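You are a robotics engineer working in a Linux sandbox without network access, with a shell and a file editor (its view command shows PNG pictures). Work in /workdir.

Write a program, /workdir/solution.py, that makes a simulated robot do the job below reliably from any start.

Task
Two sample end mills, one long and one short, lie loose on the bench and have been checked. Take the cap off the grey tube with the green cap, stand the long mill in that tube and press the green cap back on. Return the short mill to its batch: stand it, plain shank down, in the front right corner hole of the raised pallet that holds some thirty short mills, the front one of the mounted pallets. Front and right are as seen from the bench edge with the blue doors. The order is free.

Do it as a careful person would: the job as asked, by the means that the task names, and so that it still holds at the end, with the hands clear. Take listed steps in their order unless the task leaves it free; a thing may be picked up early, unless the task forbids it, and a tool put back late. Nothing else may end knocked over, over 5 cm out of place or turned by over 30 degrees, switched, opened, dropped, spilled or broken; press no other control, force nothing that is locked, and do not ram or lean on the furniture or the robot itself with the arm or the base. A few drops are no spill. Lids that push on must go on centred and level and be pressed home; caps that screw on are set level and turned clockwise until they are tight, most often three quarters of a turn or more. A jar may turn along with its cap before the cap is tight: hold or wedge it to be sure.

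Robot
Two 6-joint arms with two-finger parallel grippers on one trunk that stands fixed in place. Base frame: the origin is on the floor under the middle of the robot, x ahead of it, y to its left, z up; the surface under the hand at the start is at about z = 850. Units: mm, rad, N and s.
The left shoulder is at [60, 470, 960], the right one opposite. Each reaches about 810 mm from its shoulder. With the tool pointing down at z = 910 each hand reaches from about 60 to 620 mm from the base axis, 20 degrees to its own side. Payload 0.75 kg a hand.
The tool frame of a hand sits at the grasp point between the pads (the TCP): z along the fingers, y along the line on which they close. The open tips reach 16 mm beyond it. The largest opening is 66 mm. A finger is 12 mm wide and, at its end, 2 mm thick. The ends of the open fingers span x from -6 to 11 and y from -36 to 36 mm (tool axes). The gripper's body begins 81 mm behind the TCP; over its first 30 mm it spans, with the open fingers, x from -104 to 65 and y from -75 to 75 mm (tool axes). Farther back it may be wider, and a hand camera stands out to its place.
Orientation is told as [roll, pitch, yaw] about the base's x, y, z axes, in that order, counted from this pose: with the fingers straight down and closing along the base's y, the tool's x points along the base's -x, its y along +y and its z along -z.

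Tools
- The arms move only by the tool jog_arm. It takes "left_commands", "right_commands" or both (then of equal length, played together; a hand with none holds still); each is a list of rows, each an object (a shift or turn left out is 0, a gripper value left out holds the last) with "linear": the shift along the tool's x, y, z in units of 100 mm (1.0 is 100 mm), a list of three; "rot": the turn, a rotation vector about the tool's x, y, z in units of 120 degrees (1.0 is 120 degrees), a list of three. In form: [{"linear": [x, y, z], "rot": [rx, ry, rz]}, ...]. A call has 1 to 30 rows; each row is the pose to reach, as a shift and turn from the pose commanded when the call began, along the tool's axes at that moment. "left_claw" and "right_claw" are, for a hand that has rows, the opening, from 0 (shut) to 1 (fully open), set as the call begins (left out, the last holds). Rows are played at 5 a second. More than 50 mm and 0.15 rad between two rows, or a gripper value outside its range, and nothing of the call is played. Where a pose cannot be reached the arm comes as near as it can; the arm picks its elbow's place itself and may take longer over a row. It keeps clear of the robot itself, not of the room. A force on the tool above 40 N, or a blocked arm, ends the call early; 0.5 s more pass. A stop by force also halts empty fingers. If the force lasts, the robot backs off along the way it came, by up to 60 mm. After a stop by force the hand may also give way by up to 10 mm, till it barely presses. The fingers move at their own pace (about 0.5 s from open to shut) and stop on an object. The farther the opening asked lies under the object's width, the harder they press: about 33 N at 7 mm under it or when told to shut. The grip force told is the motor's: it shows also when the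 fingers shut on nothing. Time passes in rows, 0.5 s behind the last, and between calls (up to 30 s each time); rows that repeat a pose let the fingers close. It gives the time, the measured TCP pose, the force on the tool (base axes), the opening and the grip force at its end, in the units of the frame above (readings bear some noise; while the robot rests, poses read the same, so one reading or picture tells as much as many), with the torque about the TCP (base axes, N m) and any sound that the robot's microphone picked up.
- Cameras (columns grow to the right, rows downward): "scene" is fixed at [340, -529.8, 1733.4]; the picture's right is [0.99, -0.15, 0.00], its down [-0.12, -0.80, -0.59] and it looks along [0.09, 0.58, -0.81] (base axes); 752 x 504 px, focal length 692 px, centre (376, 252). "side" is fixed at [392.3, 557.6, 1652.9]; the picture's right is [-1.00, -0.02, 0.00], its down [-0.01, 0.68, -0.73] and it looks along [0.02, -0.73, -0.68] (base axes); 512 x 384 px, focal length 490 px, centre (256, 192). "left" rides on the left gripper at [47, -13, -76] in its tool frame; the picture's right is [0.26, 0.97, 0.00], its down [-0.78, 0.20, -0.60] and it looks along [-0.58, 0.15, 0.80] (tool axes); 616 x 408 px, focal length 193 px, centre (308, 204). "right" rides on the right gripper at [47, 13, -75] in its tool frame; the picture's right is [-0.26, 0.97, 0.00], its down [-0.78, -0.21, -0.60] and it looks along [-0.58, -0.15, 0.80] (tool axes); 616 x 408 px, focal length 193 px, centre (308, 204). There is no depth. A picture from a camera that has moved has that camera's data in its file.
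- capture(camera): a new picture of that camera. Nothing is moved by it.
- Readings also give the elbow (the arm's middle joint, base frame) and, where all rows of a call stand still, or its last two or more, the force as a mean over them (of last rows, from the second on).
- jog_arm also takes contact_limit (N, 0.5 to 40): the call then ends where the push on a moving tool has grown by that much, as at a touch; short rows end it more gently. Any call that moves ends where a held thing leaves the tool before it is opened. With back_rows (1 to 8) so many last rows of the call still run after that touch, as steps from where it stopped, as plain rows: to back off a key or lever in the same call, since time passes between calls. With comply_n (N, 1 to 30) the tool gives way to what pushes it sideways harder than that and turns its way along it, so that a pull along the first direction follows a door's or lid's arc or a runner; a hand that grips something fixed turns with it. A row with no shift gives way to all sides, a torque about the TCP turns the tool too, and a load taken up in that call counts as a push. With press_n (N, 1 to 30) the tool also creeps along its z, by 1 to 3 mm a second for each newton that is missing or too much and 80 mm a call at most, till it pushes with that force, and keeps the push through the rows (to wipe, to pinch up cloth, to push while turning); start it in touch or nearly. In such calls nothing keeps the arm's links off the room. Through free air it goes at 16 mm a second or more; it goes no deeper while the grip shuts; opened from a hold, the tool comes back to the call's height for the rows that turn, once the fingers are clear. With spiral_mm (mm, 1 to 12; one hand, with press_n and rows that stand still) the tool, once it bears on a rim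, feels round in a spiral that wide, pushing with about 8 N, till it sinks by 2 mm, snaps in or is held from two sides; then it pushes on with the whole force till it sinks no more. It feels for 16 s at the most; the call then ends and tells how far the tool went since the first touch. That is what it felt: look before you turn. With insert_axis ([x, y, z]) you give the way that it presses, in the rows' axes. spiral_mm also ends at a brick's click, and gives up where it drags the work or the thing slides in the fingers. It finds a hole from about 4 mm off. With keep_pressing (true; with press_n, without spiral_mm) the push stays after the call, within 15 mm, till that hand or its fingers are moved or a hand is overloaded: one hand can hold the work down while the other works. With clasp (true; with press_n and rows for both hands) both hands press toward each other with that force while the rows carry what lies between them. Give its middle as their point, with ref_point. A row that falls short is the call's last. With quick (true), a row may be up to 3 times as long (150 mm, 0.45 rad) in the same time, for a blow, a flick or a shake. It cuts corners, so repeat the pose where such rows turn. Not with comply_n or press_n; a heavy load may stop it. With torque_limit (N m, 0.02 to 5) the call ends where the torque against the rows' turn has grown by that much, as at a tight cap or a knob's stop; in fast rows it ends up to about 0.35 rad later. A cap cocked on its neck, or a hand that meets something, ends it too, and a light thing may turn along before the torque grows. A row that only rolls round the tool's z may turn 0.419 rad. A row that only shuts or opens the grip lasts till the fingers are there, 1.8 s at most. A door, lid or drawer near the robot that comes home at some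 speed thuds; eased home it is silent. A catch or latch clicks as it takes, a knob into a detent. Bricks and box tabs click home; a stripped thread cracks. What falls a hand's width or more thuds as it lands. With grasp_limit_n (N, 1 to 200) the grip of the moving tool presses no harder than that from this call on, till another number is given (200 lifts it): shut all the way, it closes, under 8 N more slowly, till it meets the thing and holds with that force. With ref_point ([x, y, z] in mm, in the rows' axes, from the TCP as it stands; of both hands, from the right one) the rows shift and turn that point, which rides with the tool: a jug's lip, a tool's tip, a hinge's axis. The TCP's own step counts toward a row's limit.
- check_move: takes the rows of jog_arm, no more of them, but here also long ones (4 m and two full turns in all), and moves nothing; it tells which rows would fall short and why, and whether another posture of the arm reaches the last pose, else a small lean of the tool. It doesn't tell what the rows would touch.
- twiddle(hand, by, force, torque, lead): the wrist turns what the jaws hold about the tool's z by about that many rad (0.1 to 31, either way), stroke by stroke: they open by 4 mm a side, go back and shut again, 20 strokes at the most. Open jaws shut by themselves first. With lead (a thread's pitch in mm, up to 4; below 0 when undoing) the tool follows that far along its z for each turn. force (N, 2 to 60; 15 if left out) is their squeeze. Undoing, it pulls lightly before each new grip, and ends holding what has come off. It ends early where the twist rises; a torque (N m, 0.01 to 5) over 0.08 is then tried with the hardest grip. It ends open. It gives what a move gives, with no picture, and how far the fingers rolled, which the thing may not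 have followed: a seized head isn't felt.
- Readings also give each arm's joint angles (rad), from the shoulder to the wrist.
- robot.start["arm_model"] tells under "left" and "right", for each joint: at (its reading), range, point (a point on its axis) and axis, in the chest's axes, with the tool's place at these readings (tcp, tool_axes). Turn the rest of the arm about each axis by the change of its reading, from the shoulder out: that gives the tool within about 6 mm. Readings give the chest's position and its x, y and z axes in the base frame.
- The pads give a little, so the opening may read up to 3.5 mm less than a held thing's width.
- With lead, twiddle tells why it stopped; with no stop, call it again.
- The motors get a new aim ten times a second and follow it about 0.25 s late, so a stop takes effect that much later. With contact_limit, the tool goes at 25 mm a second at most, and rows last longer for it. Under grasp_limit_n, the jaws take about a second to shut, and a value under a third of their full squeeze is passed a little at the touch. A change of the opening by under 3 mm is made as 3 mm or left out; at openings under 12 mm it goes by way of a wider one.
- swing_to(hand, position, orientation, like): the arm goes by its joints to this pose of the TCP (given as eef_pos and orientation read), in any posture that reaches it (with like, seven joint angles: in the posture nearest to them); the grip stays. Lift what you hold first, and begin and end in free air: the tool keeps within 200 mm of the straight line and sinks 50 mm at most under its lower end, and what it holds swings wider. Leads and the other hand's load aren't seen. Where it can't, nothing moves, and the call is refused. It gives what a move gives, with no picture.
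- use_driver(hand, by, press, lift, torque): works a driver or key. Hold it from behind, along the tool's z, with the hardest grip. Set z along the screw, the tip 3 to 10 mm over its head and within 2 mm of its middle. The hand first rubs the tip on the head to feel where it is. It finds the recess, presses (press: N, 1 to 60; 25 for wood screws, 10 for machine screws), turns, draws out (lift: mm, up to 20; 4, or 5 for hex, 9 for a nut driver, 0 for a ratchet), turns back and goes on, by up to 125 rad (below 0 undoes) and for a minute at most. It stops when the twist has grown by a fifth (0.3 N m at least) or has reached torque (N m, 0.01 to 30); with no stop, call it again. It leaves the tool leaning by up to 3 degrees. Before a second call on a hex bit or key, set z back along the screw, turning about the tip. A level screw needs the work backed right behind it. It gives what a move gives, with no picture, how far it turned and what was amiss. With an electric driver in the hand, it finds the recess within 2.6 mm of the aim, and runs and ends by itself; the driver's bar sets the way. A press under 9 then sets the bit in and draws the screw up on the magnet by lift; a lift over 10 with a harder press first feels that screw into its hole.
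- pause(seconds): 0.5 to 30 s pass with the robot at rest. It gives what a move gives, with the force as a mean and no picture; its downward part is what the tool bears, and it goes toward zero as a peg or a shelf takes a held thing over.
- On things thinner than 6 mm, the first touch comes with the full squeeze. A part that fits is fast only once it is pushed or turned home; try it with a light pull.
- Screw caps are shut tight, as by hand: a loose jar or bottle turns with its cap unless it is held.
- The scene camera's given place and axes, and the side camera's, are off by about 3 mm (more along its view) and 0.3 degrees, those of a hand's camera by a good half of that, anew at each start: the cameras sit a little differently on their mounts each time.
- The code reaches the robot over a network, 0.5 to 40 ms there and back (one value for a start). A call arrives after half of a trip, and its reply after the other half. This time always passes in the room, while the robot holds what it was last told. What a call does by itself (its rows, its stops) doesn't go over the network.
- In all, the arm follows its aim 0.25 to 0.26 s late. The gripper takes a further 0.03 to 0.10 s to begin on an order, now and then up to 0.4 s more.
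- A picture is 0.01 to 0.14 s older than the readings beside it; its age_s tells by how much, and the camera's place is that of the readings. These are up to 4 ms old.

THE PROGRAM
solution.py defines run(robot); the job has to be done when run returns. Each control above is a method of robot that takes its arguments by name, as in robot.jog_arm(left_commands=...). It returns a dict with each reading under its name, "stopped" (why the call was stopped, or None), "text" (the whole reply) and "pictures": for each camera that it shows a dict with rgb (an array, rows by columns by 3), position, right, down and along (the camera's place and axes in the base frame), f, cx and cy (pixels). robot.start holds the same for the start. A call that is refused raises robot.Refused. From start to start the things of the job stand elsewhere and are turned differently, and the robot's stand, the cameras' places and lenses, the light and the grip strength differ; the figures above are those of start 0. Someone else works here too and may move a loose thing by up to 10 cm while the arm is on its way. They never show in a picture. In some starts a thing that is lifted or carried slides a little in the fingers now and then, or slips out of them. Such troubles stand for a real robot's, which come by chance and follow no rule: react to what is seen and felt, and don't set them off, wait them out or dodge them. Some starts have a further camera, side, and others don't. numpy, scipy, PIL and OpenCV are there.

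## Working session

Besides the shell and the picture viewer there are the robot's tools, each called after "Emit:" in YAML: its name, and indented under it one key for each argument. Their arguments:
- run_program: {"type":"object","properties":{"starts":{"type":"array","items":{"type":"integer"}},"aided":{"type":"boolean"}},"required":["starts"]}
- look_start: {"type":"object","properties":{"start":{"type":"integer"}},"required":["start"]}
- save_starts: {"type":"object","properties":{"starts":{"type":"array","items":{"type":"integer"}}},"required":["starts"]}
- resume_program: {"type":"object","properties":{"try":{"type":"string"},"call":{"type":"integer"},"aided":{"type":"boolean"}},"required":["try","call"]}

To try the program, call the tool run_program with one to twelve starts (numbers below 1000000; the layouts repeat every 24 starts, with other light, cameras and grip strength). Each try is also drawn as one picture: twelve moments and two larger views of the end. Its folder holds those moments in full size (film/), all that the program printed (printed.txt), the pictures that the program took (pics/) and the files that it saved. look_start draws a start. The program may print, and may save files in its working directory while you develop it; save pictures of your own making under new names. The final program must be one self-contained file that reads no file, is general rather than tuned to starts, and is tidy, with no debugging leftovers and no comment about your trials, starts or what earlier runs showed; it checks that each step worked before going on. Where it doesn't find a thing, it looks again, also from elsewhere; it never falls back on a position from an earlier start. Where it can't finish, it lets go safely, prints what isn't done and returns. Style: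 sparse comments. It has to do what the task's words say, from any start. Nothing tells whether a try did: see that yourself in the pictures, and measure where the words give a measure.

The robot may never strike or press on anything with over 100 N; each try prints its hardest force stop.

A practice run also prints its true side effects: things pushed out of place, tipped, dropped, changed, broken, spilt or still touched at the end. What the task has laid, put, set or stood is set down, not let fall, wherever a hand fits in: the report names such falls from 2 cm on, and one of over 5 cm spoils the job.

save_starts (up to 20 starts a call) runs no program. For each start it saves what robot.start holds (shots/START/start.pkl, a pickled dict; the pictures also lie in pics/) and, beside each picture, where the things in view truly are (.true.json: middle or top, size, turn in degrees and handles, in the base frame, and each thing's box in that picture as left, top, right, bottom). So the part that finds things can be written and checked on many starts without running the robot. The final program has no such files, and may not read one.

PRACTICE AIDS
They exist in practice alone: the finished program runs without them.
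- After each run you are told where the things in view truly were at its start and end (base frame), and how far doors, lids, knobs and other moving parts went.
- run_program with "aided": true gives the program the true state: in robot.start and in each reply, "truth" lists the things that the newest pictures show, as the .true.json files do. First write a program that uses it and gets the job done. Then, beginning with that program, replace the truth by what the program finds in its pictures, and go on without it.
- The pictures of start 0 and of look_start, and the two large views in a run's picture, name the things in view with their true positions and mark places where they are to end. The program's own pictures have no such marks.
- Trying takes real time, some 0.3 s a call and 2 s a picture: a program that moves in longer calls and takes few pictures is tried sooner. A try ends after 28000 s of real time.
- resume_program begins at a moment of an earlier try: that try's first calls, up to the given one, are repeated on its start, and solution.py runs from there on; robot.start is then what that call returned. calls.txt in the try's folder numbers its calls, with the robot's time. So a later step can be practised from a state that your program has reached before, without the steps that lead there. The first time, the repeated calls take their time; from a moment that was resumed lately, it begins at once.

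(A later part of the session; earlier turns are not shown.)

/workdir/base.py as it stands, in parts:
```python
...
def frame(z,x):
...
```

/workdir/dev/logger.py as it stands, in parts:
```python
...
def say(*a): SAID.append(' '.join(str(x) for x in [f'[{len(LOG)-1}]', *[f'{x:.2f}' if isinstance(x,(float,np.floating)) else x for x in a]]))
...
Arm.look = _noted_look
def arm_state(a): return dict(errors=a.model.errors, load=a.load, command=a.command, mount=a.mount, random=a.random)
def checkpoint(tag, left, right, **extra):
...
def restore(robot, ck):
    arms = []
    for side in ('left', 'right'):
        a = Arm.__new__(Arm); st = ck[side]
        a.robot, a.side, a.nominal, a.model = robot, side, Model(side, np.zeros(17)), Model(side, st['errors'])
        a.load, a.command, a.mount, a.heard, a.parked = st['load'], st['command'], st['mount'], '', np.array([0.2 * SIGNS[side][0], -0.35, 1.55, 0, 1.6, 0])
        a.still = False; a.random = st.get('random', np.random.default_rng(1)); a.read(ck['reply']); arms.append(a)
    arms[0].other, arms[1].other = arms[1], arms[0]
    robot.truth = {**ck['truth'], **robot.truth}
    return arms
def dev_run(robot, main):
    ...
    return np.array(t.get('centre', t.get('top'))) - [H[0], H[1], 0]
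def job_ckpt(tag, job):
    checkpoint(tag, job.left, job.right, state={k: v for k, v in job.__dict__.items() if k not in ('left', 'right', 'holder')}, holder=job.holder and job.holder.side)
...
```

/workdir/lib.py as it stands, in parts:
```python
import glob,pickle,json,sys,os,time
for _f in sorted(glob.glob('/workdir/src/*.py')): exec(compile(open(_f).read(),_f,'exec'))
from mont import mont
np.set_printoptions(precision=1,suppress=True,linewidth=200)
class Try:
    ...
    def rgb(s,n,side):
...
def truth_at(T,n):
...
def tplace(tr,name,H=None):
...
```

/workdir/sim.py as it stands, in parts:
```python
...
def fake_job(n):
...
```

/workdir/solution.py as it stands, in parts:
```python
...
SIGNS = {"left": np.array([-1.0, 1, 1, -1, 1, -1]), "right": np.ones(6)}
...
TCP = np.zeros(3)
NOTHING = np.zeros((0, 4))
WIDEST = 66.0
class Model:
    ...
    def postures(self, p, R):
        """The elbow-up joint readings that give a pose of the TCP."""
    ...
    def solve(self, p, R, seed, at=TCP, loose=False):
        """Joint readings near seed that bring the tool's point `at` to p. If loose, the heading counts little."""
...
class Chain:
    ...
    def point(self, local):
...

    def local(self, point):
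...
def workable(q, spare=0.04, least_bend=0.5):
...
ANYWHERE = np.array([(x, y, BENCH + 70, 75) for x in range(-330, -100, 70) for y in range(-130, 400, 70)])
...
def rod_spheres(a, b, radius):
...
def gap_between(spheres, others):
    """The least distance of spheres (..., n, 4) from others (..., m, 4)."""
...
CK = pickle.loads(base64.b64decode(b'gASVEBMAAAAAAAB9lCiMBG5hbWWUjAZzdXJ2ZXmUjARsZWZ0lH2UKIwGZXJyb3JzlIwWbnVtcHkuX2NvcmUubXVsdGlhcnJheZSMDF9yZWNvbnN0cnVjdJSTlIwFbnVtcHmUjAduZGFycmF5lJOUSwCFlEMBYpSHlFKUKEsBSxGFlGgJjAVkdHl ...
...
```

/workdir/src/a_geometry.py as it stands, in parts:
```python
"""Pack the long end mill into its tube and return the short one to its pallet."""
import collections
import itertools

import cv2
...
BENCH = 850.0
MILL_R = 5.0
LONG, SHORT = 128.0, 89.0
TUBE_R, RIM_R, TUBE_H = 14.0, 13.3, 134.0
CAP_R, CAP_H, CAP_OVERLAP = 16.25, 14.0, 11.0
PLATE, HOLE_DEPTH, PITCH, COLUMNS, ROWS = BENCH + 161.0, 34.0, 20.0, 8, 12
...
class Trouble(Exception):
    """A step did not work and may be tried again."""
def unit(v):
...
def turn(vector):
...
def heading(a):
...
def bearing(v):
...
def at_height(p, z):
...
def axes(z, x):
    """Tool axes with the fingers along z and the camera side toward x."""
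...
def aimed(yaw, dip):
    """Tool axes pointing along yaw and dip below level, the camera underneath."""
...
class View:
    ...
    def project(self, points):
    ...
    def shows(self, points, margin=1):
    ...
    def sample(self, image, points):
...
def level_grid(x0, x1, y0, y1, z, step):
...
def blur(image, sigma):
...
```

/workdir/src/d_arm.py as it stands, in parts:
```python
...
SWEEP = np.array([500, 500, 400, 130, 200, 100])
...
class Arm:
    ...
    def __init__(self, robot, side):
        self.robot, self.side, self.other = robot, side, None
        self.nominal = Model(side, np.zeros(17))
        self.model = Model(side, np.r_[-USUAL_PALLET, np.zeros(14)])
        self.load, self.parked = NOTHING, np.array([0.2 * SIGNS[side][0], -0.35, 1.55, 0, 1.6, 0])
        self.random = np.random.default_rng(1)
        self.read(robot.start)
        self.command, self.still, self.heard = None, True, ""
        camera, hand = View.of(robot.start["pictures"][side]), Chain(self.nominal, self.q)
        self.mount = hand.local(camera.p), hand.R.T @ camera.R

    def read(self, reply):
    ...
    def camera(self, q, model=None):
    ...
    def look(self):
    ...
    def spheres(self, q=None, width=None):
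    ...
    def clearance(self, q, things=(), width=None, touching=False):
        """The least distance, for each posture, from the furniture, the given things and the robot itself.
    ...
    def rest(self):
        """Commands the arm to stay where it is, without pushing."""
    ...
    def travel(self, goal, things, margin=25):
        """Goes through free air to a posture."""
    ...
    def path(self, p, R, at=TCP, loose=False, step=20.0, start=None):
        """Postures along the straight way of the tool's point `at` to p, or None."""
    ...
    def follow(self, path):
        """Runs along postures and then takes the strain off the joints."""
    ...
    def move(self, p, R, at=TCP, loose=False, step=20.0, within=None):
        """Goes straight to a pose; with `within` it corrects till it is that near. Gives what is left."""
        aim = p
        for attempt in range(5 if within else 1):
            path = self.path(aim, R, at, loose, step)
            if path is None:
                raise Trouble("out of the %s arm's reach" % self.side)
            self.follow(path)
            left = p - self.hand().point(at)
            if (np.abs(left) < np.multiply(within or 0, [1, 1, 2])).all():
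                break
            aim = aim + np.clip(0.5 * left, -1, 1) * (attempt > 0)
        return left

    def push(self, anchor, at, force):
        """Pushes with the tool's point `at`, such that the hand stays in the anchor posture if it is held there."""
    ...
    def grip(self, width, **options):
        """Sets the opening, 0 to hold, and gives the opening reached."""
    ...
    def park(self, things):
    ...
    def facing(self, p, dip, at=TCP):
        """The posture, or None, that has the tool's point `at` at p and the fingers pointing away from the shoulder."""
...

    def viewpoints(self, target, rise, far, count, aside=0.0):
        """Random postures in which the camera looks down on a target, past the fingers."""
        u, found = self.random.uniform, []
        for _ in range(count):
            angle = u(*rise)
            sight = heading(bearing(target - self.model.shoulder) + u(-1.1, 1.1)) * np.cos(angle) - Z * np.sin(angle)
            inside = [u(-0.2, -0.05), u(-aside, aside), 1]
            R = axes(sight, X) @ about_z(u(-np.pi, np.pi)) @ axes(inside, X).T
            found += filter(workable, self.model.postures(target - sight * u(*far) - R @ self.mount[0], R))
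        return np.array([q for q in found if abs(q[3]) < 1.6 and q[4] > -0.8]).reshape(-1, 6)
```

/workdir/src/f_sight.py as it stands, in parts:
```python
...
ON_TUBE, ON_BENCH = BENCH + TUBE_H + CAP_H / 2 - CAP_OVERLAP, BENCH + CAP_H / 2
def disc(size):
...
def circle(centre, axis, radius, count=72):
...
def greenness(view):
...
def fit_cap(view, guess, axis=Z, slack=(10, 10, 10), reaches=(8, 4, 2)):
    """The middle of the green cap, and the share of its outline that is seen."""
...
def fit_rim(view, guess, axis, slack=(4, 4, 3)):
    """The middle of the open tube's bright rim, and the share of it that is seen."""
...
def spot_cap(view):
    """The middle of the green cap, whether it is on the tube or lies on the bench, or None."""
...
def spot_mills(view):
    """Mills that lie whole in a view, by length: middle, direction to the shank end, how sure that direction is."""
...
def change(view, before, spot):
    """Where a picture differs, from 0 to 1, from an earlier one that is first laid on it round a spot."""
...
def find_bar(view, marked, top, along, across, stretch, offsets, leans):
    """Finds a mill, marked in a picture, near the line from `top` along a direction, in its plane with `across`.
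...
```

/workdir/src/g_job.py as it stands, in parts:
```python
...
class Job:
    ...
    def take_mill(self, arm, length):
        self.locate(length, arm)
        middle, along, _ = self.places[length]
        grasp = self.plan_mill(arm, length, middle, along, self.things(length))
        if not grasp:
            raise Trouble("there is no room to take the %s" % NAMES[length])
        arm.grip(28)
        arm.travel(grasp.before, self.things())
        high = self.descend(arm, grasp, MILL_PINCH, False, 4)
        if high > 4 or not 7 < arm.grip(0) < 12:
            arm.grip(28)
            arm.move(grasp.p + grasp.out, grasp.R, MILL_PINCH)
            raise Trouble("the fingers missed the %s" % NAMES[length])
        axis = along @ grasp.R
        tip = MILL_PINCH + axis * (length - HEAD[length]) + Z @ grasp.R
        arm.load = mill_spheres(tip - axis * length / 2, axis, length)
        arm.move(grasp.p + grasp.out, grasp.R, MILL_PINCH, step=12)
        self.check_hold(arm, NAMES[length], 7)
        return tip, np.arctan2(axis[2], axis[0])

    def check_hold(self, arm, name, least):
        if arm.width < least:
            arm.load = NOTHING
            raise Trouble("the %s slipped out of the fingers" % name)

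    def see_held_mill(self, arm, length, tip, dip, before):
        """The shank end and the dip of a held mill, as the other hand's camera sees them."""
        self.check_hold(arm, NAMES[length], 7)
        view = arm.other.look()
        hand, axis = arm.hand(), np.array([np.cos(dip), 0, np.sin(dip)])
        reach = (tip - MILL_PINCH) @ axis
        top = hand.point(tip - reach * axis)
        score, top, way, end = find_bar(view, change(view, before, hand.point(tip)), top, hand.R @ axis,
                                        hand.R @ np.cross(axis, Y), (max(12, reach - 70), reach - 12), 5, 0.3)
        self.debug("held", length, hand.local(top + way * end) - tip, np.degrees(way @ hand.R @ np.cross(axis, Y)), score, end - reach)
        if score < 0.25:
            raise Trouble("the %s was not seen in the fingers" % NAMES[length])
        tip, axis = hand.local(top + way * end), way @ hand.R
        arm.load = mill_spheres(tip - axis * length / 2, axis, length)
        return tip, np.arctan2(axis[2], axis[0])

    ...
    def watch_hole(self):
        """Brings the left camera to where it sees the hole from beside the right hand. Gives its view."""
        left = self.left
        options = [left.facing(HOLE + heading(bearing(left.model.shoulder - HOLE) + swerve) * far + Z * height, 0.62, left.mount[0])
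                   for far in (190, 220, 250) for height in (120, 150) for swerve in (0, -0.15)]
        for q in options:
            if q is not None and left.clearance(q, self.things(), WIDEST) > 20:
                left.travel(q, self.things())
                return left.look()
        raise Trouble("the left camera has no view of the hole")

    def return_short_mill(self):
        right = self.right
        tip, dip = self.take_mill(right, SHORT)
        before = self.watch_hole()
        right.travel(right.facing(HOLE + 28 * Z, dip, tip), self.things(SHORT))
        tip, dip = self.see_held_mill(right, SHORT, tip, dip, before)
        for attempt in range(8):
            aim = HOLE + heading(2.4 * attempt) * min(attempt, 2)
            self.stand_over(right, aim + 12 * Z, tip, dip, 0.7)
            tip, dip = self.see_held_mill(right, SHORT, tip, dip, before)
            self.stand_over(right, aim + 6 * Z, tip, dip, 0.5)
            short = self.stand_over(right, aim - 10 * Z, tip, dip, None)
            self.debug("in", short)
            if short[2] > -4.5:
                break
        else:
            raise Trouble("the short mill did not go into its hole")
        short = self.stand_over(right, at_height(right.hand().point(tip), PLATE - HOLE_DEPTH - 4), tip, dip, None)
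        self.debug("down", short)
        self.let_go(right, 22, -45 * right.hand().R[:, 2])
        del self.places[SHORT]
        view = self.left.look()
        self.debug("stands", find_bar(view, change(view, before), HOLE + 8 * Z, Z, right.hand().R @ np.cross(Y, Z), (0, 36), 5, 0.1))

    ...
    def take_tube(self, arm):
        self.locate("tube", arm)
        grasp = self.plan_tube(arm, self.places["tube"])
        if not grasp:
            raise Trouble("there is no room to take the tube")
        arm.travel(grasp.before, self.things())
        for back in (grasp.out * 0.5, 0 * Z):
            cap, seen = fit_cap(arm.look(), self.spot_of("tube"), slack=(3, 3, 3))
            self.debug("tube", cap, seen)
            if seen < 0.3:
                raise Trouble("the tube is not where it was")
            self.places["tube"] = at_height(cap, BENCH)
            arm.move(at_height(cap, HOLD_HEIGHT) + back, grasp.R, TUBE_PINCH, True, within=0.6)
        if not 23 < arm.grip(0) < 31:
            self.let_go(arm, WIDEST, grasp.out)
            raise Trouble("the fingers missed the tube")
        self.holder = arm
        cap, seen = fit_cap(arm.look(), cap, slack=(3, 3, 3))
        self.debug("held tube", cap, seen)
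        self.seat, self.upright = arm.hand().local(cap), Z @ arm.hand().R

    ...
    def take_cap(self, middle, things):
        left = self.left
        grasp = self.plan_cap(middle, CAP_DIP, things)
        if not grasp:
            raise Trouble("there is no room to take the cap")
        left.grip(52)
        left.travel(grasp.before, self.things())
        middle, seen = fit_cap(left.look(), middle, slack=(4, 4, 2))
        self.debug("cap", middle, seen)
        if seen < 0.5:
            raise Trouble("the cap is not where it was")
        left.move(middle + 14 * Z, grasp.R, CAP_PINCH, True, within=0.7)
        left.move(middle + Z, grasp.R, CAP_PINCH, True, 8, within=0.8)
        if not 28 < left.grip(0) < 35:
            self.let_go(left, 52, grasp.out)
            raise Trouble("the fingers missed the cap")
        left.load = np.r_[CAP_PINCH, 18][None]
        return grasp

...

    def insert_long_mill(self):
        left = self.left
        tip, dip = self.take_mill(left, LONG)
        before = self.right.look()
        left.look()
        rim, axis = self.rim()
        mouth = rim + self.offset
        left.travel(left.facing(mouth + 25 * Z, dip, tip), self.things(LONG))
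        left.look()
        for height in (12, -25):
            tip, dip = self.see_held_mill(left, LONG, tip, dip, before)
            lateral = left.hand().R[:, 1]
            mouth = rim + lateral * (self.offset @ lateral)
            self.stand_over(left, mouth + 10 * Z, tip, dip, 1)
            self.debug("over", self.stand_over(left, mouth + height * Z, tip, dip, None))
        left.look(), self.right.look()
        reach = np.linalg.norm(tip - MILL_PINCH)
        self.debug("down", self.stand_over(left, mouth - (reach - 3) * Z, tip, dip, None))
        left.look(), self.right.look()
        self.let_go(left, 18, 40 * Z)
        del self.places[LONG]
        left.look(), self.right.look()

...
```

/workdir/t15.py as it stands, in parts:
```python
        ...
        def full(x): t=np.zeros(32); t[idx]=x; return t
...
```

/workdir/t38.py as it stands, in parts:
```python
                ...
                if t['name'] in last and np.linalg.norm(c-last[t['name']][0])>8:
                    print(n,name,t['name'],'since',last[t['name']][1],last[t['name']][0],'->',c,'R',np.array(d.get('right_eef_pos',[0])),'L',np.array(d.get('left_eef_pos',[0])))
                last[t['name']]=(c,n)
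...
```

View /workdir/v/a.png

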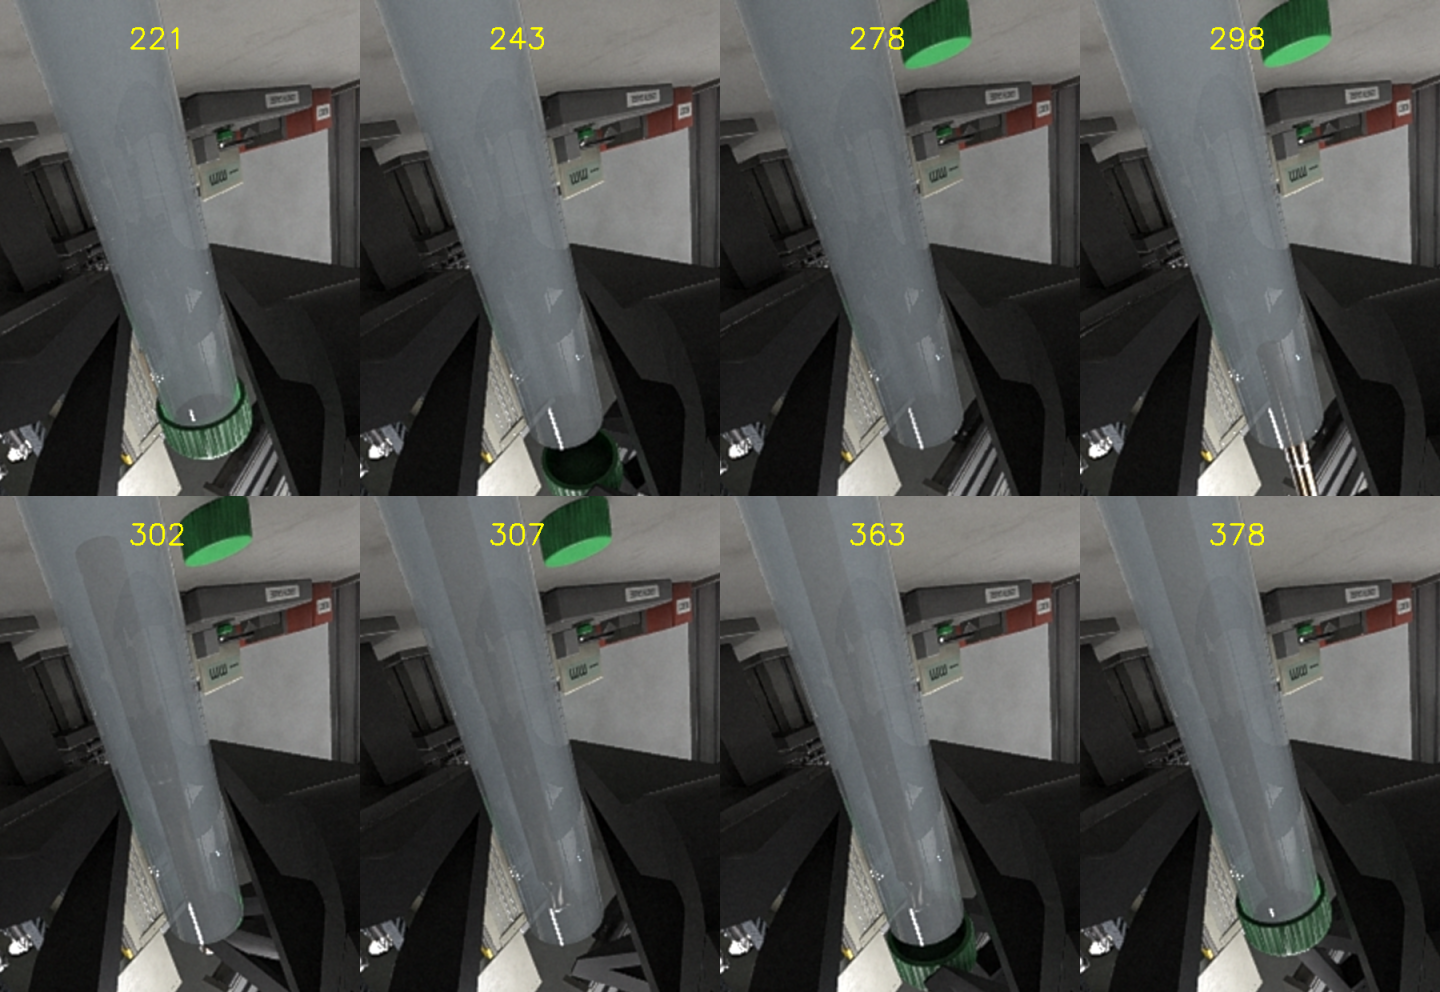

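```bash
cd /workdir && cp src/g_job.py dev/g_job_draft.txt && rm src/g_job.py && cat > src/g_bench.py <<'E'


# ---- What lies where, and how it can be taken.

MILL_PINCH, CAP_PINCH, TUBE_PINCH = 13.3 * Z, 12.0 * Z, 3.0 * Z    # where the fingers hold each, in the tool's frame
HEAD = {SHORT: 37.0, LONG: 13.0}                                   # from a mill's cutter end to the fingers
HOLD_HEIGHT, CAP_DIP, MILL_DIP = BENCH + 85, 0.9, 0.5
NAMES = {SHORT: "short mill", LONG: "long mill", "tube": "tube", "cap": "cap"}

Mill = collections.namedtuple("Mill", "middle along sure")    # along points to the shank end
Grasp = collections.namedtuple("Grasp", "gap p R out before q")


def mill_spheres(middle, along, length):
    return rod_spheres(middle - along * length / 2, middle + along * length / 2, MILL_R + 1)


def tube_spheres(foot):
    return rod_spheres(at_height(foot, BENCH + 12), at_height(foot, BENCH + TUBE_H - 8), CAP_R + 1)


def best_grasp(arm, options, at, width, things, loose=False):
    """The option (posture, way out, cost) with the most room round it, or None."""
    rated = []
    for q, out, cost in options:
        if workable(q, least_bend=0.6):
            hand = arm.hand(q)
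            way = arm.path(hand.point(at) + out, hand.R, at, loose, start=q)
            if way is not None:
                gap = arm.clearance(np.vstack([q, way]), things, width, touching=True).min()
                rated.append((min(gap, 22) - cost, Grasp(gap, hand.point(at), hand.R, out, way[-1], q)))
    return max((r for r in rated if r[1].gap > 6), key=lambda r: r[0], default=(0, None))[1]


def plan_mill(arm, length, mill, things, dips=(0.5, 0.6, 0.4, 0.3, 0.2)):
    """A grasp from above. Once the mill stands on its shank, the fingers point `dip` below level."""
    p, options = mill.middle + mill.along * (HEAD[length] - length / 2), []
    for dip in dips:
        R = axes(mill.along * np.sin(dip) - Z * np.cos(dip), mill.along)
        for q in arm.model.postures(p - R @ MILL_PINCH, R):
            if abs(q[3]) < 1.7 and q[4] > 0.3:
                options += [(q, out, 25 * abs(dip - MILL_DIP) + cost) for out, cost in ((50 * Z, 0), (-60 * R[:, 2], 4))]
    return best_grasp(arm, options, MILL_PINCH, 28, things)


def plan_tube(arm, foot, things):
    p = at_height(foot, HOLD_HEIGHT)
    out = -55 * heading(bearing(p - arm.model.shoulder))
    options = [(arm.facing(p, dip, TUBE_PINCH), out, 20 * dip) for dip in (0.15, 0.25, 0.35)]
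    return best_grasp(arm, options, TUBE_PINCH, WIDEST, things, True)


def plan_cap(arm, middle, things):
    return best_grasp(arm, [(arm.facing(middle + Z, CAP_DIP, CAP_PINCH), 45 * Z, 0)], CAP_PINCH, 52, things, True)


@contextlib.contextmanager
def supposing(arm, q):
    """For planning: the arm counts as standing in a posture."""
    now, arm.q = arm.q, q
    try:
        yield
    finally:
        arm.q = now


class Bench:
    """The places of the loose things, as the hands' cameras have seen them."""

    def __init__(self, left, right):
        self.left, self.right = left, right
        self.places = {}     # tube: its foot; cap: its middle; a mill's length: a Mill
        self.holder = None   # the arm that holds the tube

    def things(self, *but):
        found = [] if "tube" in self.places else [ANYWHERE]
        for name, place in self.places.items():
            if name in but or name == "cap" and place[2] > BENCH + 30:
                continue
            found.append(tube_spheres(place) if name == "tube" else np.r_[place, 18][None] if name == "cap"
                         else mill_spheres(place.middle, place.along, name))
        return found

    def observe(self, arm):
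        """Takes a picture and notes what it shows. Gives the names of these things."""
        view, seen = arm.look(), {}
        for length, (middle, along, sure) in spot_mills(view).items():
            old = self.places.get(length)
            if old and np.linalg.norm(middle - old.middle) < 7 and abs(along @ old.along) > 0.99:
                sure += old.sure * np.sign(along @ old.along)
            seen[length] = Mill(middle, along * np.copysign(1, sure), abs(sure))
        if (cap := spot_cap(view)) is not None:
            seen["cap"] = cap
            if cap[2] > BENCH + 30 and not self.holder:
                seen["tube"] = at_height(cap, BENCH)
        self.places.update(seen)
        self.debug("sees", arm.side, {k: np.hstack(v) for k, v in seen.items()})
        return set(seen)

    def look_at(self, spot, far, arm=None):
        """Looks down on a spot from a new place. Gives the names of the things seen."""
        arm = self.holder.other if self.holder else arm or (self.right if spot[1] < 130 else self.left)
        if not self.holder:
            arm.other.park(self.things())
        arm.grip(WIDEST)
        found = arm.viewpoints(spot, (1.1, 1.55), far, 300)
        found = found[arm.clearance(found, self.things()) > 25]
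        blockers = arm.other.spheres()
        if spot[2] < BENCH + 30 and "tube" in self.places:
            blockers = np.vstack([blockers, tube_spheres(self.places["tube"])])
        found = [q for q in found if gap_between(rod_spheres(spot, arm.camera(q)[0], 12), blockers) > 0] or found
        if not len(found):
            return set()
        arm.travel(min(found[:25], key=lambda q: np.linalg.norm((q - arm.q) * SWEEP)), self.things())
        return self.observe(arm)

    def spot_of(self, name):
        place = self.places[name]
        return at_height(place, ON_TUBE) if name == "tube" else place if name == "cap" else place.middle

    def search(self, name):
        """Looks for a thing where it was last, then all over the bench."""
        last = self.spot_of(name) if name in self.places else np.array([-230, 120, BENCH])
        spots = [np.array([x, y, BENCH]) for x in (-280, -150) for y in range(-210, 560, 120)]
        spots.sort(key=lambda spot: np.linalg.norm(spot - last))
        for spot in [last] + spots + spots[:8]:
            if name in self.look_at(spot, (280, 340)):
                return
        raise Trouble("the %s was not found" % NAMES[name])

    def locate(self, name, arm):
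        """Has a close look at a thing. For a mill it goes on till it is clear which end is the shank."""
        for _ in range(8):
            if name not in self.places or name not in self.look_at(self.spot_of(name), (170, 230), arm):
                self.search(name)
            elif name in ("tube", "cap") or self.places[name].sure > 1:
                return
        raise Trouble("the %s was not seen well enough" % NAMES[name])

    def suits(self, foot, mills, room):
        """Whether the arms have room for the work on the tube and on these mills if the tube stands at a place."""
        left, right = self.left, self.right

        def mill_plans(arm, length):
            things = self.things(length, "tube") + [tube_spheres(foot)]
            return [plan_mill(arm, length, self.places[length], things)] if length in mills and length in self.places else []
        with supposing(left, left.parked), supposing(right, right.parked):
            hold = plan_tube(right, foot, self.things("tube"))
            if not hold or hold.q[2] < 0.9:
                return False
            plans = [hold] + mill_plans(right, SHORT)
            with supposing(right, hold.q):
                plans += [plan_cap(left, at_height(foot, ON_TUBE), self.things("tube"))] + mill_plans(left, LONG)
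        return all(plan and plan.gap > room for plan in plans)

    def free_spots(self, near, z):
        """Places on the clear part of the bench, the nearest first."""
        return sorted(level_grid(-300, -110, -150, 420, z, 30).reshape(-1, 3), key=lambda p: np.linalg.norm((p - near)[:2]))

    def debug(self, *a): pass
E
cat > src/h_handling.py <<'E'


# ---- Taking things up and putting them down.

HELD_WIDTH = {SHORT: (7, 12), LONG: (7, 12), "tube": (23, 31), "cap": (28, 35)}


def in_finger_plane(dip):
    """The direction, in the tool's frame, that points down when the fingers point `dip` below level."""
    return np.array([np.cos(dip), 0, np.sin(dip)])


def still_holds(arm):
    return arm.holds is not None and arm.width > HELD_WIDTH[arm.holds][0]


def check_hold(arm):
    if not still_holds(arm):
        raise Trouble("the %s slipped out of the fingers" % NAMES[arm.holds])


def close_on(arm, name):
    least, most = HELD_WIDTH[name]
    if not least < arm.grip(0) < most:
        raise Trouble("the fingers missed the %s" % NAMES[name])
    arm.holds = name


def let_go(arm, width, out):
    arm.grip(width)
    arm.holds, arm.load = None, NOTHING
    arm.move(arm.hand().p + out, arm.hand().R, loose=True)


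def note_held_mill(arm, tip, axis):
    arm.tip, arm.dip = tip, np.arctan2(axis[2], axis[0])
    arm.load = mill_spheres(tip - axis * arm.holds / 2, axis, arm.holds)


def see_held_mill(arm, before, with_end=True):
    """Measures a held mill with the other hand's camera, which has taken the picture `before` without it."""
    view = arm.other.look()
    check_hold(arm)
    hand, axis = arm.hand(), in_finger_plane(arm.dip)
    reach = (arm.tip - MILL_PINCH) @ axis
    score, top, way, end = find_bar(view, change(view, before, hand.point(arm.tip)), hand.point(arm.tip - reach * axis),
                                    hand.R @ axis, hand.R @ np.cross(axis, Y), (max(12, reach - 70), reach - 12), 5, 0.3)
    debug("held", arm.holds, hand.local(top + way * end) - arm.tip, np.degrees(way @ hand.R @ np.cross(axis, Y)), score, end - reach)
    if score < 0.25:
        raise Trouble("the %s was not seen in the fingers" % NAMES[arm.holds])
    note_held_mill(arm, hand.local(top + way * (end if with_end else reach)), way @ hand.R)


def stand_over(arm, p, within=None, tilt=0.0):
    """Brings the held mill's shank end to p, the mill upright or tilted to the arm's left. Gives what is left."""
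    yaw = bearing(p - arm.model.shoulder)
    left = arm.move(p, turn(-tilt * heading(yaw)) @ aimed(yaw, arm.dip), arm.tip, True, 10, within)
    check_hold(arm)
    return left


class Handling(Bench):
    def __init__(self, left, right):
        super().__init__(left, right)
        self.way_back = None      # the arm that first shifted the tube, and from where
        self.sight_error = None   # how far the holder's camera sees the tube from where its fingers have it

    def take_mill(self, arm, length):
        self.locate(length, arm)
        if not plan_mill(arm, length, self.places[length], self.things(length)):
            self.make_room((length, LONG))
            if self.holder is arm:
                self.release_tube()
            self.locate(length, arm)
        along = self.places[length].along
        grasp = plan_mill(arm, length, self.places[length], self.things(length))
        if not grasp:
            raise Trouble("there is no room to take the %s" % NAMES[length])
        arm.grip(28)
        arm.travel(grasp.before, self.things())
        arm.move(grasp.p + 14 * unit(grasp.out), grasp.R, MILL_PINCH, within=1.5)
        p = refind_mill(arm.look(), grasp.p, along, HEAD[length])
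        if p is None:
            raise Trouble("the %s is not where it was" % NAMES[length])
        high = -arm.move(p - 4 * Z, grasp.R, MILL_PINCH, step=8)[2] - 4
        self.debug("mill", p - grasp.p, arm.hand().point(MILL_PINCH) - p)
        if high > 5:
            raise Trouble("the fingers met something over the %s" % NAMES[length])
        close_on(arm, length)
        pinch = MILL_PINCH + Z @ grasp.R + (p - arm.hand().point(MILL_PINCH)) @ along * along @ grasp.R
        note_held_mill(arm, pinch + (length - HEAD[length]) * along @ grasp.R, along @ grasp.R)
        arm.move(p + grasp.out, grasp.R, MILL_PINCH, step=12)
        check_hold(arm)

    def take_cap(self):
        """Shuts the left fingers on the cap, on the tube or on the bench."""
        left, middle = self.left, self.places["cap"]
        grasp = plan_cap(left, middle, self.things("cap", "tube" if middle[2] > BENCH + 30 else None))
        if not grasp:
            raise Trouble("there is no room to take the cap")
        left.grip(52)
        left.travel(grasp.before, self.things())
        for height, within in ((16, 1.2), (1, 0.8)):
            middle, seen = fit_cap(left.look(), middle, slack=(4, 4, 1.5))
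            self.debug("cap", middle, seen)
            if seen < 0.45:
                raise Trouble("the cap is not where it was")
            left.move(middle + height * Z, grasp.R, CAP_PINCH, True, 10, within)
        close_on(left, "cap")
        left.load = np.r_[CAP_PINCH, 18][None]

    def lay_down(self, arm, near):
        """Puts the held mill or cap on a free place of the bench."""
        name = arm.holds
        load, arm.load = arm.load, NOTHING
        for spot in self.free_spots(near, ON_BENCH if name == "cap" else BENCH + MILL_R):
            if name == "cap":
                place, room = spot, np.r_[spot, 45][None]
                grasp = plan_cap(arm, spot, self.things(name))
            else:
                place, room = Mill(spot, X, 0), mill_spheres(spot, X, name) + [0, 0, 0, 25]
                grasp = plan_mill(arm, name, place, self.things(name), [np.clip(arm.dip, 0, 0.62)])
            if grasp and grasp.gap > 20 and gap_between(room, np.vstack(self.things(name))) > 0:
                break
        else:
            arm.load = load
            raise Trouble("there is no room to put the %s down" % NAMES[name])
        arm.load, at = load, CAP_PINCH if name == "cap" else MILL_PINCH
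        arm.travel(grasp.before, self.things(name))
        arm.move(grasp.p + 12 * unit(grasp.out), grasp.R, at, name == "cap")
        check_hold(arm)
        arm.move(grasp.p - 5 * Z, grasp.R, at, name == "cap", step=8)
        self.places[name] = place
        let_go(arm, 52 if name == "cap" else 28, grasp.out)

    def take_tube(self, arm):
        self.locate("tube", arm)
        grasp = plan_tube(arm, self.places["tube"], self.things("tube"))
        if not grasp:
            raise Trouble("there is no room to take the tube")
        arm.travel(grasp.before, self.things())
        cap = self.spot_of("tube")
        for back, within in ((grasp.out / 2, 1.5), (0, 0.8)):
            if not cap_is_at(arm.look(), cap):
                raise Trouble("the tube is not where it was")
            arm.move(grasp.p + back, grasp.R, TUBE_PINCH, True, 10, within)
        self.grip_tube(arm)
        cap = arm.hand().point(self.foot) + (ON_TUBE - BENCH) * Z
        self.sight_error = (fit_cap(arm.look(), cap, slack=(2, 2, 1))[0] - cap) @ arm.hand().R
        self.debug("held tube", cap, self.sight_error)

    def grip_tube(self, arm):
        """Shuts the fingers on the standing tube and notes its foot and axis in the tool's frame."""
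        close_on(arm, "tube")
        hand = arm.hand()
        middle = hand.point(hand.local(at_height(self.places["tube"], hand.p[2])) * [1, 0, 1])
        self.holder, self.places["tube"] = arm, at_height(middle, BENCH)
        self.foot, self.upright = hand.local(self.places["tube"]), Z @ hand.R

    def rim(self):
        """The middle of the held tube's rim, and its axis."""
        hand = self.holder.hand()
        return hand.point(self.foot + self.upright * TUBE_H), hand.R @ self.upright

    def release_tube(self):
        arm, self.holder = self.holder, None
        let_go(arm, WIDEST, -55 * unit(arm.hand().R[:, 2] * [1, 1, 0]))

    def shift_tube(self, arm, goal):
        """Carries the tube just above the bench and stands it at the goal, still holding it."""
        if self.holder is arm.other:
            self.release_tube()
        if not self.holder:
            self.take_tube(arm)
        arm.other.park(self.things())
        start, upright = self.places["tube"], arm.hand().R
        self.way_back = self.way_back or (arm, start)
        try:
            for p, step in ((start + 7 * Z, 10), (goal + 7 * Z, 5), (goal - 3 * Z, 5)):
                arm.move(p, upright, self.foot, True, step)
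                check_hold(arm)
        finally:
            self.places["tube"] = at_height(arm.hand().point(self.foot), BENCH)
            if self.places.get("cap", TCP)[2] > BENCH + 30:
                self.places["cap"] = self.spot_of("tube")
        arm.grip(36)
        self.grip_tube(arm)

    def make_room(self, mills):
        """Shifts the tube to the nearest place that suits."""
        foot, lying = self.places["tube"], np.vstack([[0, 0, 0, 0], *self.things("tube")])
        least = min(10, gap_between(tube_spheres(foot), lying) - 1)
        for spot in self.free_spots(foot, BENCH):
            way = np.vstack([tube_spheres(p) for p in np.linspace(foot, spot, 12)])
            if gap_between(way, lying) > least and self.suits(spot, mills, 14):
                for arm in [self.holder] if self.holder else [self.right, self.left]:
                    with supposing(arm.other, arm.other.parked):
                        can = all(plan_tube(arm, p, self.things("tube")) for p in np.linspace(foot, spot, 4))
                    if can:
                        return self.shift_tube(arm, spot)
        raise Trouble("there is no better place for the tube")

    def free_hands(self):
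        """After a mishap: lifts the hands clear and puts down what they still hold, but for the tube."""
        if self.holder and not still_holds(self.holder):
            self.release_tube()
        for arm in (self.left, self.right):
            if arm is self.holder:
                continue
            if not still_holds(arm):
                arm.holds, arm.load = None, NOTHING
                arm.grip(min(arm.width + 18, WIDEST))
            hand = arm.hand()
            lowest = arm.spheres()[:-14, 2].min()
            for rise in (np.clip(PLATE + 20 - lowest, 0, 170 if arm.holds == LONG else 60), 40, 15):
                if lowest < PLATE + 20 and (path := arm.path(hand.p + rise * Z, hand.R, loose=True)) is not None:
                    arm.follow(path)
                    break
            if arm.holds:
                self.lay_down(arm, np.array([-230, 270 if arm is self.left else -40, 0]))

    def persist(self, count, step, *arguments):
        """Does a step, and after a mishap frees the hands and begins it again."""
        for left in reversed(range(count)):
            try:
                return step(*arguments)
            except Trouble as trouble:
                print(trouble)
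                for _ in range(3):
                    with contextlib.suppress(Trouble):
                        self.free_hands()
                        break
                if not left:
                    raise
        return None
E
cat > src/i_job.py <<'E'


# ---- The job.

HOLE = PLATE * Z
ENTRY_TILT = 0.18


class Job(Handling):
    def __init__(self, left, right):
        super().__init__(left, right)
        self.offset = np.zeros(3)   # how far the left camera sees the rim from where the right arm has it

    def survey(self):
        for name in ("tube", SHORT, LONG):
            if name not in self.places:
                self.search(name)

    def watch_hole(self, hover):
        """Brings the left camera to where it sees the hole from beside the right hand. Gives its view."""
        left = self.left
        across = bearing(HOLE - self.right.model.shoulder) - np.pi / 2
        found = left.viewpoints(HOLE + 40 * Z, (0.4, 0.7), (180, 230), 400, yaws=(across - 0.05, across + 0.35))
        gaps = left.clearance(found, self.things(), WIDEST)
        with supposing(self.right, hover):
            found = found[np.minimum(gaps, left.clearance(found, (), WIDEST)) > 28]
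        if not len(found):
            raise Trouble("the left camera has no view of the hole")
        left.travel(min(found, key=lambda q: np.linalg.norm((q - left.q) * SWEEP)), self.things())
        return left.look()

    def enter_hole(self, before):
        """Sets the tilted mill's low edge into the hole, draws it against the wall and stands it up."""
        right = self.right
        ahead = heading(bearing(HOLE - right.model.shoulder))
        aside = np.cross(Z, ahead)
        for a, b in ((0, 0), (-2, 0), (2, 0), (0, -3), (-3, 2), (3, 2)):
            aim = HOLE + a * ahead + b * aside
            see_held_mill(right, before)
            stand_over(right, aim - 3 * aside + 8 * Z, (1, 1, 1.5), ENTRY_TILT)
            stand_over(right, aim - 3 * aside - 2 * Z, tilt=ENTRY_TILT)
            stand_over(right, aim + 11 * aside - 1.5 * ahead - 5 * Z, tilt=ENTRY_TILT)
            short = stand_over(right, aim + 5 * aside - 1.5 * ahead - 11 * Z, tilt=0.7 * ENTRY_TILT)
            tip = right.hand().point(right.tip)
            self.debug("in", short, tip - HOLE)
            if short[2] > -6 and np.hypot(*tip[:2]) < 6 and stand_over(right, at_height(tip, PLATE - 17))[2] > -6:
                return
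            stand_over(right, at_height(tip, PLATE + 12))
            stand_over(right, HOLE + 30 * Z)
        raise Trouble("the short mill did not go into its hole")

    def return_short_mill(self):
        left, right = self.left, self.right
        self.take_mill(right, SHORT)
        hover = right.facing(HOLE + 30 * Z, right.dip, right.tip)
        if hover is None:
            raise Trouble("the hole is out of reach")
        before = self.watch_hole(hover)
        right.travel(hover, self.things(SHORT))
        try:
            self.enter_hole(before)
            short = stand_over(right, at_height(right.hand().point(right.tip), PLATE - HOLE_DEPTH - 4))
            self.debug("down", short)
        except Trouble:
            if still_holds(right):
                raise
        let_go(right, 22, -45 * right.hand().R[:, 2])
        view = left.look()
        score, foot, _, end = find_bar(view, change(view, before, HOLE + 30 * Z), HOLE + 8 * Z, Z,
                                       heading(bearing(HOLE - right.model.shoulder)), (0, 36), 5, 0.1)
        self.debug("stands", score, foot - HOLE, end)
        if score < 0.3 or np.hypot(*foot[:2]) > 4 or abs(end + 8 + HOLE_DEPTH - SHORT) > 12:
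            raise Trouble("the short mill is not seen standing in its hole")
        del self.places[SHORT]

    def hold_tube(self):
        if not self.holder:
            self.locate("tube", None)
        if not self.suits(self.places["tube"], (LONG,), 6):
            self.make_room((LONG,))
        if self.holder is self.left:
            self.release_tube()
        if not self.holder:
            self.take_tube(self.right)

    def see_rim(self, view):
        """Whether the left camera's view shows the open tube."""
        rim, axis = self.rim()
        middle, seen = fit_rim(view, rim + self.offset, axis)
        self.debug("rim", rim, middle - rim, seen)
        if seen > 0.7:
            self.offset = middle - rim
        return seen > 0.7

    def pull_cap(self):
        """Pulls harder step by step, while the right hand holds the tube down, till the cap comes off."""
        left, right = self.left, self.right
        self.take_cap()
        below, above = right.q, left.q
        for force in range(6, 36, 3):
            right.push(below, TUBE_PINCH, -Z * min(force + 4, 28))
            left.push(above, CAP_PINCH, Z * force)
            apart = left.hand().p[2] - left.hand(above).p[2] - right.hand().p[2] + right.hand(below).p[2]
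            self.debug("pull", force, apart, left.width)
            if apart > 9:
                break
        left.rest()
        right.rest()
        if apart <= 9:
            let_go(left, 52, 45 * Z)
            raise Trouble("the cap did not come off")
        left.move(at_height(left.hand(above).point(CAP_PINCH), ON_TUBE + 38), left.hand(above).R, CAP_PINCH, True)
        check_hold(left)
        if not self.see_rim(left.look()):
            raise Trouble("the open tube is not seen")
        self.lay_down(left, self.places["tube"] + [20, 110, 0])

    def open_tube(self, first):
        if first.pop() if first else False:
            self.hold_tube()
            self.places["cap"] = self.spot_of("tube")
        else:
            self.locate("cap", self.left)
        if self.places["cap"][2] > BENCH + 30:
            self.hold_tube()
            self.pull_cap()

    def insert_long_mill(self):
        left, right = self.left, self.right
        self.take_mill(left, LONG)
        before = right.look()
        rim, axis = self.rim()
        mouth = rim + self.offset
        hover = left.facing(mouth + 30 * Z, left.dip, left.tip)
        if hover is None:
            raise Trouble("the tube is out of reach")
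        left.travel(hover, self.things(LONG))
        try:
            self.enter_tube(before)
        except Trouble:
            if still_holds(left):
                raise
        let_go(left, 18, 40 * Z)
        if not mill_shows_through(right.look(), before, *self.rim()):
            raise Trouble("the long mill is not seen in the tube")
        del self.places[LONG]

    def enter_tube(self, before):
        left = self.left
        for _ in range(4):
            aside = unit(left.hand().R[:, 1] * [1, 1, 0])
            mouth = self.rim()[0] + aside * (self.offset @ aside)
            see_held_mill(left, before)
            stand_over(left, mouth + 10 * Z, (1.5, 1.5, 2))
            see_held_mill(left, before, with_end=False)
            stand_over(left, mouth + 6 * Z)
            short = stand_over(left, mouth - 12 * Z)
            self.debug("into tube", short)
            if short[2] > -7:
                short = stand_over(left, mouth - (np.linalg.norm(left.tip - MILL_PINCH) - 3) * Z)
                self.debug("down", short)
                if short[2] > -15:
                    return
            stand_over(left, mouth + 30 * Z)
        raise Trouble("the long mill did not go into the tube")

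    def cap_error(self, held):
        """Where the held cap's middle is from that of the rim. Each camera tells the part across its sight."""
        left, right = self.left, self.right
        near, far = left.look(), right.look()
        check_hold(left)
        rim, axis = self.rim()
        middle, as_seen = left.hand().point(held), right.hand().R @ self.sight_error
        own, own_seen = fit_cap(near, middle, slack=(3, 3, 3), reaches=(6, 3, 2))
        mouth, rim_seen = fit_rim(near, rim + self.offset, axis, (1, 1, 1))
        other, other_seen = fit_cap(far, own - self.offset + as_seen, slack=(2, 2, 2))
        self.debug("err", own - mouth, other - rim - as_seen, own - middle, mouth - rim - self.offset, np.array([own_seen, rim_seen, other_seen]))
        if own_seen < 0.35:
            raise Trouble("the cap sits askew in the fingers")
        across = [unit(np.cross(axis, rim - view.p)) for view in (near, far)]
        upward = unit(np.cross(rim - near.p, across[0]))
        return np.linalg.solve([*across, upward],
                               [across[0] @ (own - mouth), across[1] @ (other - rim - as_seen), upward @ (own - mouth)])

    def close_tube(self):
        left = self.left
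        self.locate("cap", left)
        self.take_cap()
        left.move(left.hand().p + 45 * Z, left.hand().R, loose=True)
        check_hold(left)
        held = left.hand().local(fit_cap(left.look(), left.hand().point(CAP_PINCH), slack=(3, 3, 3))[0])
        rim, axis = self.rim()
        hover = left.facing(rim + self.offset + 35 * Z, CAP_DIP, held)
        if hover is None:
            raise Trouble("the tube is out of reach")
        left.travel(hover, self.things("cap"))
        self.see_rim(left.look())
        R = left.hand().R
        for _ in range(4):
            for step in range(5):
                off = self.cap_error(held)
                lateral = np.linalg.norm(np.cross(off, axis))
                if lateral < 0.7 and off @ axis < CAP_H + 4 or step == 4:
                    break
                left.move(left.hand().point(held) - off + (CAP_H / 2 + 6) * axis, R, held, True, 10, (0.5, 0.5, 1.2))
            short = left.move(left.hand().point(held) - off - 2 * axis, R, held, True, 4)
            self.debug("on", off, short)
            if short[2] > -4:
                break
            left.move(left.hand().point(held) + 8 * axis, R, held, True, 10)
        else:
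            raise Trouble("the cap did not go on")
        self.press_cap(held, axis)

    def press_cap(self, held, axis):
        left = self.left
        anchor, left.heard = left.q, ""
        for force in range(6, 35, 4):
            if left.push(anchor, held, -axis * force) or "snap" in left.heard:
                break
        left.rest()
        self.debug("pressed", force, left.heard)
        if "snap" not in left.heard:
            raise Trouble("the cap did not snap home")
        let_go(left, 52, 45 * Z)
        middle, seen = fit_cap(left.look(), self.rim()[0] + self.offset - (CAP_OVERLAP - CAP_H / 2) * axis, slack=(2, 2, 2))
        self.debug("closed", middle - self.rim()[0] - self.offset, seen)
        if seen < 0.45:
            raise Trouble("the cap is not seen on the tube")
        self.places["cap"] = self.spot_of("tube")

    def pack_long_mill(self):
        self.persist(5, self.open_tube, [True])
        try:
            self.persist(6, self.insert_long_mill)
        finally:
            self.persist(6, self.close_tube)

    def tidy_up(self):
        if self.way_back and np.linalg.norm(self.way_back[1] - self.places["tube"]) > 20:
            self.persist(3, self.shift_tube, *self.way_back)

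    def withdraw(self):
        if self.holder:
            self.release_tube()
        for arm in (self.left, self.right):
            arm.park(self.things())


def run(robot):
    try:
        job = Job(*calibrated_arms(robot))
    except Trouble as trouble:
        print("Not done: neither mill was put away, since %s." % trouble)
        return
    steps = (("finding the things", job.survey, 2), ("returning the short mill", job.return_short_mill, 6),
             ("packing the long mill", job.pack_long_mill, 1), ("putting the tube back", job.tidy_up, 1),
             ("withdrawing the hands", job.withdraw, 3))
    for name, step, count in steps:
        try:
            job.persist(count, step)
        except Trouble as trouble:
            print("Not done: %s, since %s." % (name, trouble))
        debug("done", name, job)
E
cat >> src/f_sight.py <<'E'


def refind_mill(view, pinch, along, head):
    """Checks a lying mill from close by. Gives the point of its axis that is `head` from the cutter end, or None."""
    grey, across = np.log(blur(view.grey(), 0.5) + 10), np.cross(Z, along)
    beside = pinch + np.arange(15, 45, 2)[:, None, None] * along + np.array([-13, -11, 11, 13])[:, None] * across
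    marked = np.clip(np.abs(grey - np.median(view.sample(grey, beside))) / 0.45, 0, 1).astype(np.float32)
    score, top, way, end = find_bar(view, marked, pinch + 40 * along, -along, across, (0, 36), 5, 0.15)
    debug("refind", score, (top + way * 40 - pinch) @ across, np.degrees(way @ across), end - 40 - head)
    return top + way * 40 if score > 0.3 else None


def cap_is_at(view, middle):
    """Whether most of the green near a place lies within the outline of a cap that is there."""
    green, inside = greenness(view)[0] > 0.2, np.zeros(view.rgb.shape[:2], np.uint8)
    shape = np.vstack([circle(middle + end * Z * CAP_H / 2, Z, CAP_R + 3) for end in (1, -1)])
    cv2.fillConvexPoly(inside, cv2.convexHull(view.project(shape).astype(np.int32)), 1)
    near = cv2.dilate(inside, disc(21)) > 0
    debug("cap_is_at", green[inside > 0].sum() / max(inside.sum(), 1), green[inside > 0].sum() / max(green[near].sum(), 1))
    return green[inside > 0].sum() > max(0.1 * inside.sum(), 0.75 * green[near].sum())


def mill_shows_through(view, before, rim, axis):
    """Whether a bar darkens the tube's wall, for a camera that has kept its place on the tube."""
    now, then = (blur(v.grey(), 1.0) + 10 for v in (view, before))
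    darker = np.clip(12 * np.log(then / now * np.median(now / then)), -1, 1).astype(np.float32)
    score = find_bar(view, darker, rim - 30 * axis, -axis, np.cross(axis, rim - view.p), (0, 70), 7, 0.12)[0]
    debug("through", score)
    return score > 0.25
E
python - <<'E'
import re
s=open('/workdir/src/a_geometry.py').read()
s=s.replace("import collections\n","import collections\nimport contextlib\n")
open('/workdir/src/a_geometry.py','w').write(s)
s=open('/workdir/src/d_arm.py').read()
s=s.replace("""        self.load, self.parked = NOTHING, np.array([0.2 * SIGNS[side][0], -0.35, 1.55, 0, 1.6, 0])
""","""        self.parked = np.array([0.2 * SIGNS[side][0], -0.35, 1.55, 0, 1.6, 0])
        self.holds, self.load = None, NOTHING    # what it holds, and that as spheres in the tool's frame
        self.tip, self.dip = TCP, 0.0            # a held mill's shank end, and the fingers' dip when it is upright
""")
s=s.replace("def viewpoints(self, target, rise, far, count, aside=0.0):","def viewpoints(self, target, rise, far, count, aside=0.0, yaws=None):")
s=s.replace("""        u, found = self.random.uniform, []
""","""        u, found = self.random.uniform, []
        yaws = yaws or bearing(target - self.model.shoulder) + np.array([-1.1, 1.1])
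""")
s=s.replace("heading(bearing(target - self.model.shoulder) + u(-1.1, 1.1)) *","heading(u(*yaws)) *")
s=s.replace("if abs(q[3]) < 1.6 and q[4] > -0.8]","if q[2] > 0.8 and abs(q[3]) < 1.6 and q[4] > -0.8]")
s=s.replace("if (np.abs(left) < np.multiply(within or 0, [1, 1, 2])).all():","if (np.abs(left) < np.multiply(within or 0, [1, 1, 2])).all():")
open('/workdir/src/d_arm.py','w').write(s)
for f in ('g_bench','h_handling','i_job'):
    s=open(f'/workdir/src/{f}.py').read().replace('self.debug(','debug(').replace("\n    def debug(self, *a): pass\n","")
    open(f'/workdir/src/{f}.py','w').write(s)
E
cat > build.py <<'E'
"""build.py [exp.py [try ckpt]]: writes solution.py; without arguments the final program (debug lines stripped)."""
import sys,glob,pickle,base64,re
s=''.join(open(f).read() for f in sorted(glob.glob('src/*.py')))
if len(sys.argv)>1:
    s+=open('dev/logger.py').read()
    ck=None
    if len(sys.argv)>2:
        L,N=pickle.load(open(f'runs/{sys.argv[2]}/log.pkl','rb'))
        n,_,ck=[x for x in N if x[1]=='ckpt' and x[2]['name'].startswith(sys.argv[3])][-1]
        ck['reply']=[d for _,_,d in L[:n+1] if 'left_eef_pos' in d][-1]
        ck['reply']={k:v for k,v in ck['reply'].items() if k.startswith(('left','right'))}
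        first=[x[2]['n'] for x in N if x[1]=='first']; n+=first[0] if first else 0
        print('resume at call',n); ck['n']=n
    s+='CK = '+(f'pickle.loads(base64.b64decode({base64.b64encode(pickle.dumps(ck))!r}))\nnote("first", n=CK["n"])' if ck else 'None')+'\n'
    s+=open(sys.argv[1]).read()+'\n\nreal_run = run\ndef run(robot):\n    dev_run(robot, main)\n'
else:
    s=re.sub(r'(?m)^ *debug\(.*\n','',s)
open('solution.py','w').write(s)
compile(s,'solution.py','exec')
E
python - <<'E'
s=open('/workdir/dev/logger.py').read()
i=s.index('def job_ckpt')
s=s[:i]+'''def plain(v):
    if isinstance(v, Arm): return ('ARM', v.side)
    if isinstance(v, Mill): return ('MILL', tuple(v))
    if isinstance(v, dict): return {k: plain(x) for k, x in v.items()}
    if isinstance(v, tuple): return tuple(plain(x) for x in v)
    return v
def unplain(v, arms):
    if isinstance(v, tuple) and len(v) == 2 and isinstance(v[0], str) and v[0] == 'ARM': return arms[v[1]]
    if isinstance(v, tuple) and len(v) == 2 and isinstance(v[0], str) and v[0] == 'MILL': return Mill(*v[1])
    if isinstance(v, dict): return {k: unplain(x, arms) for k, x in v.items()}
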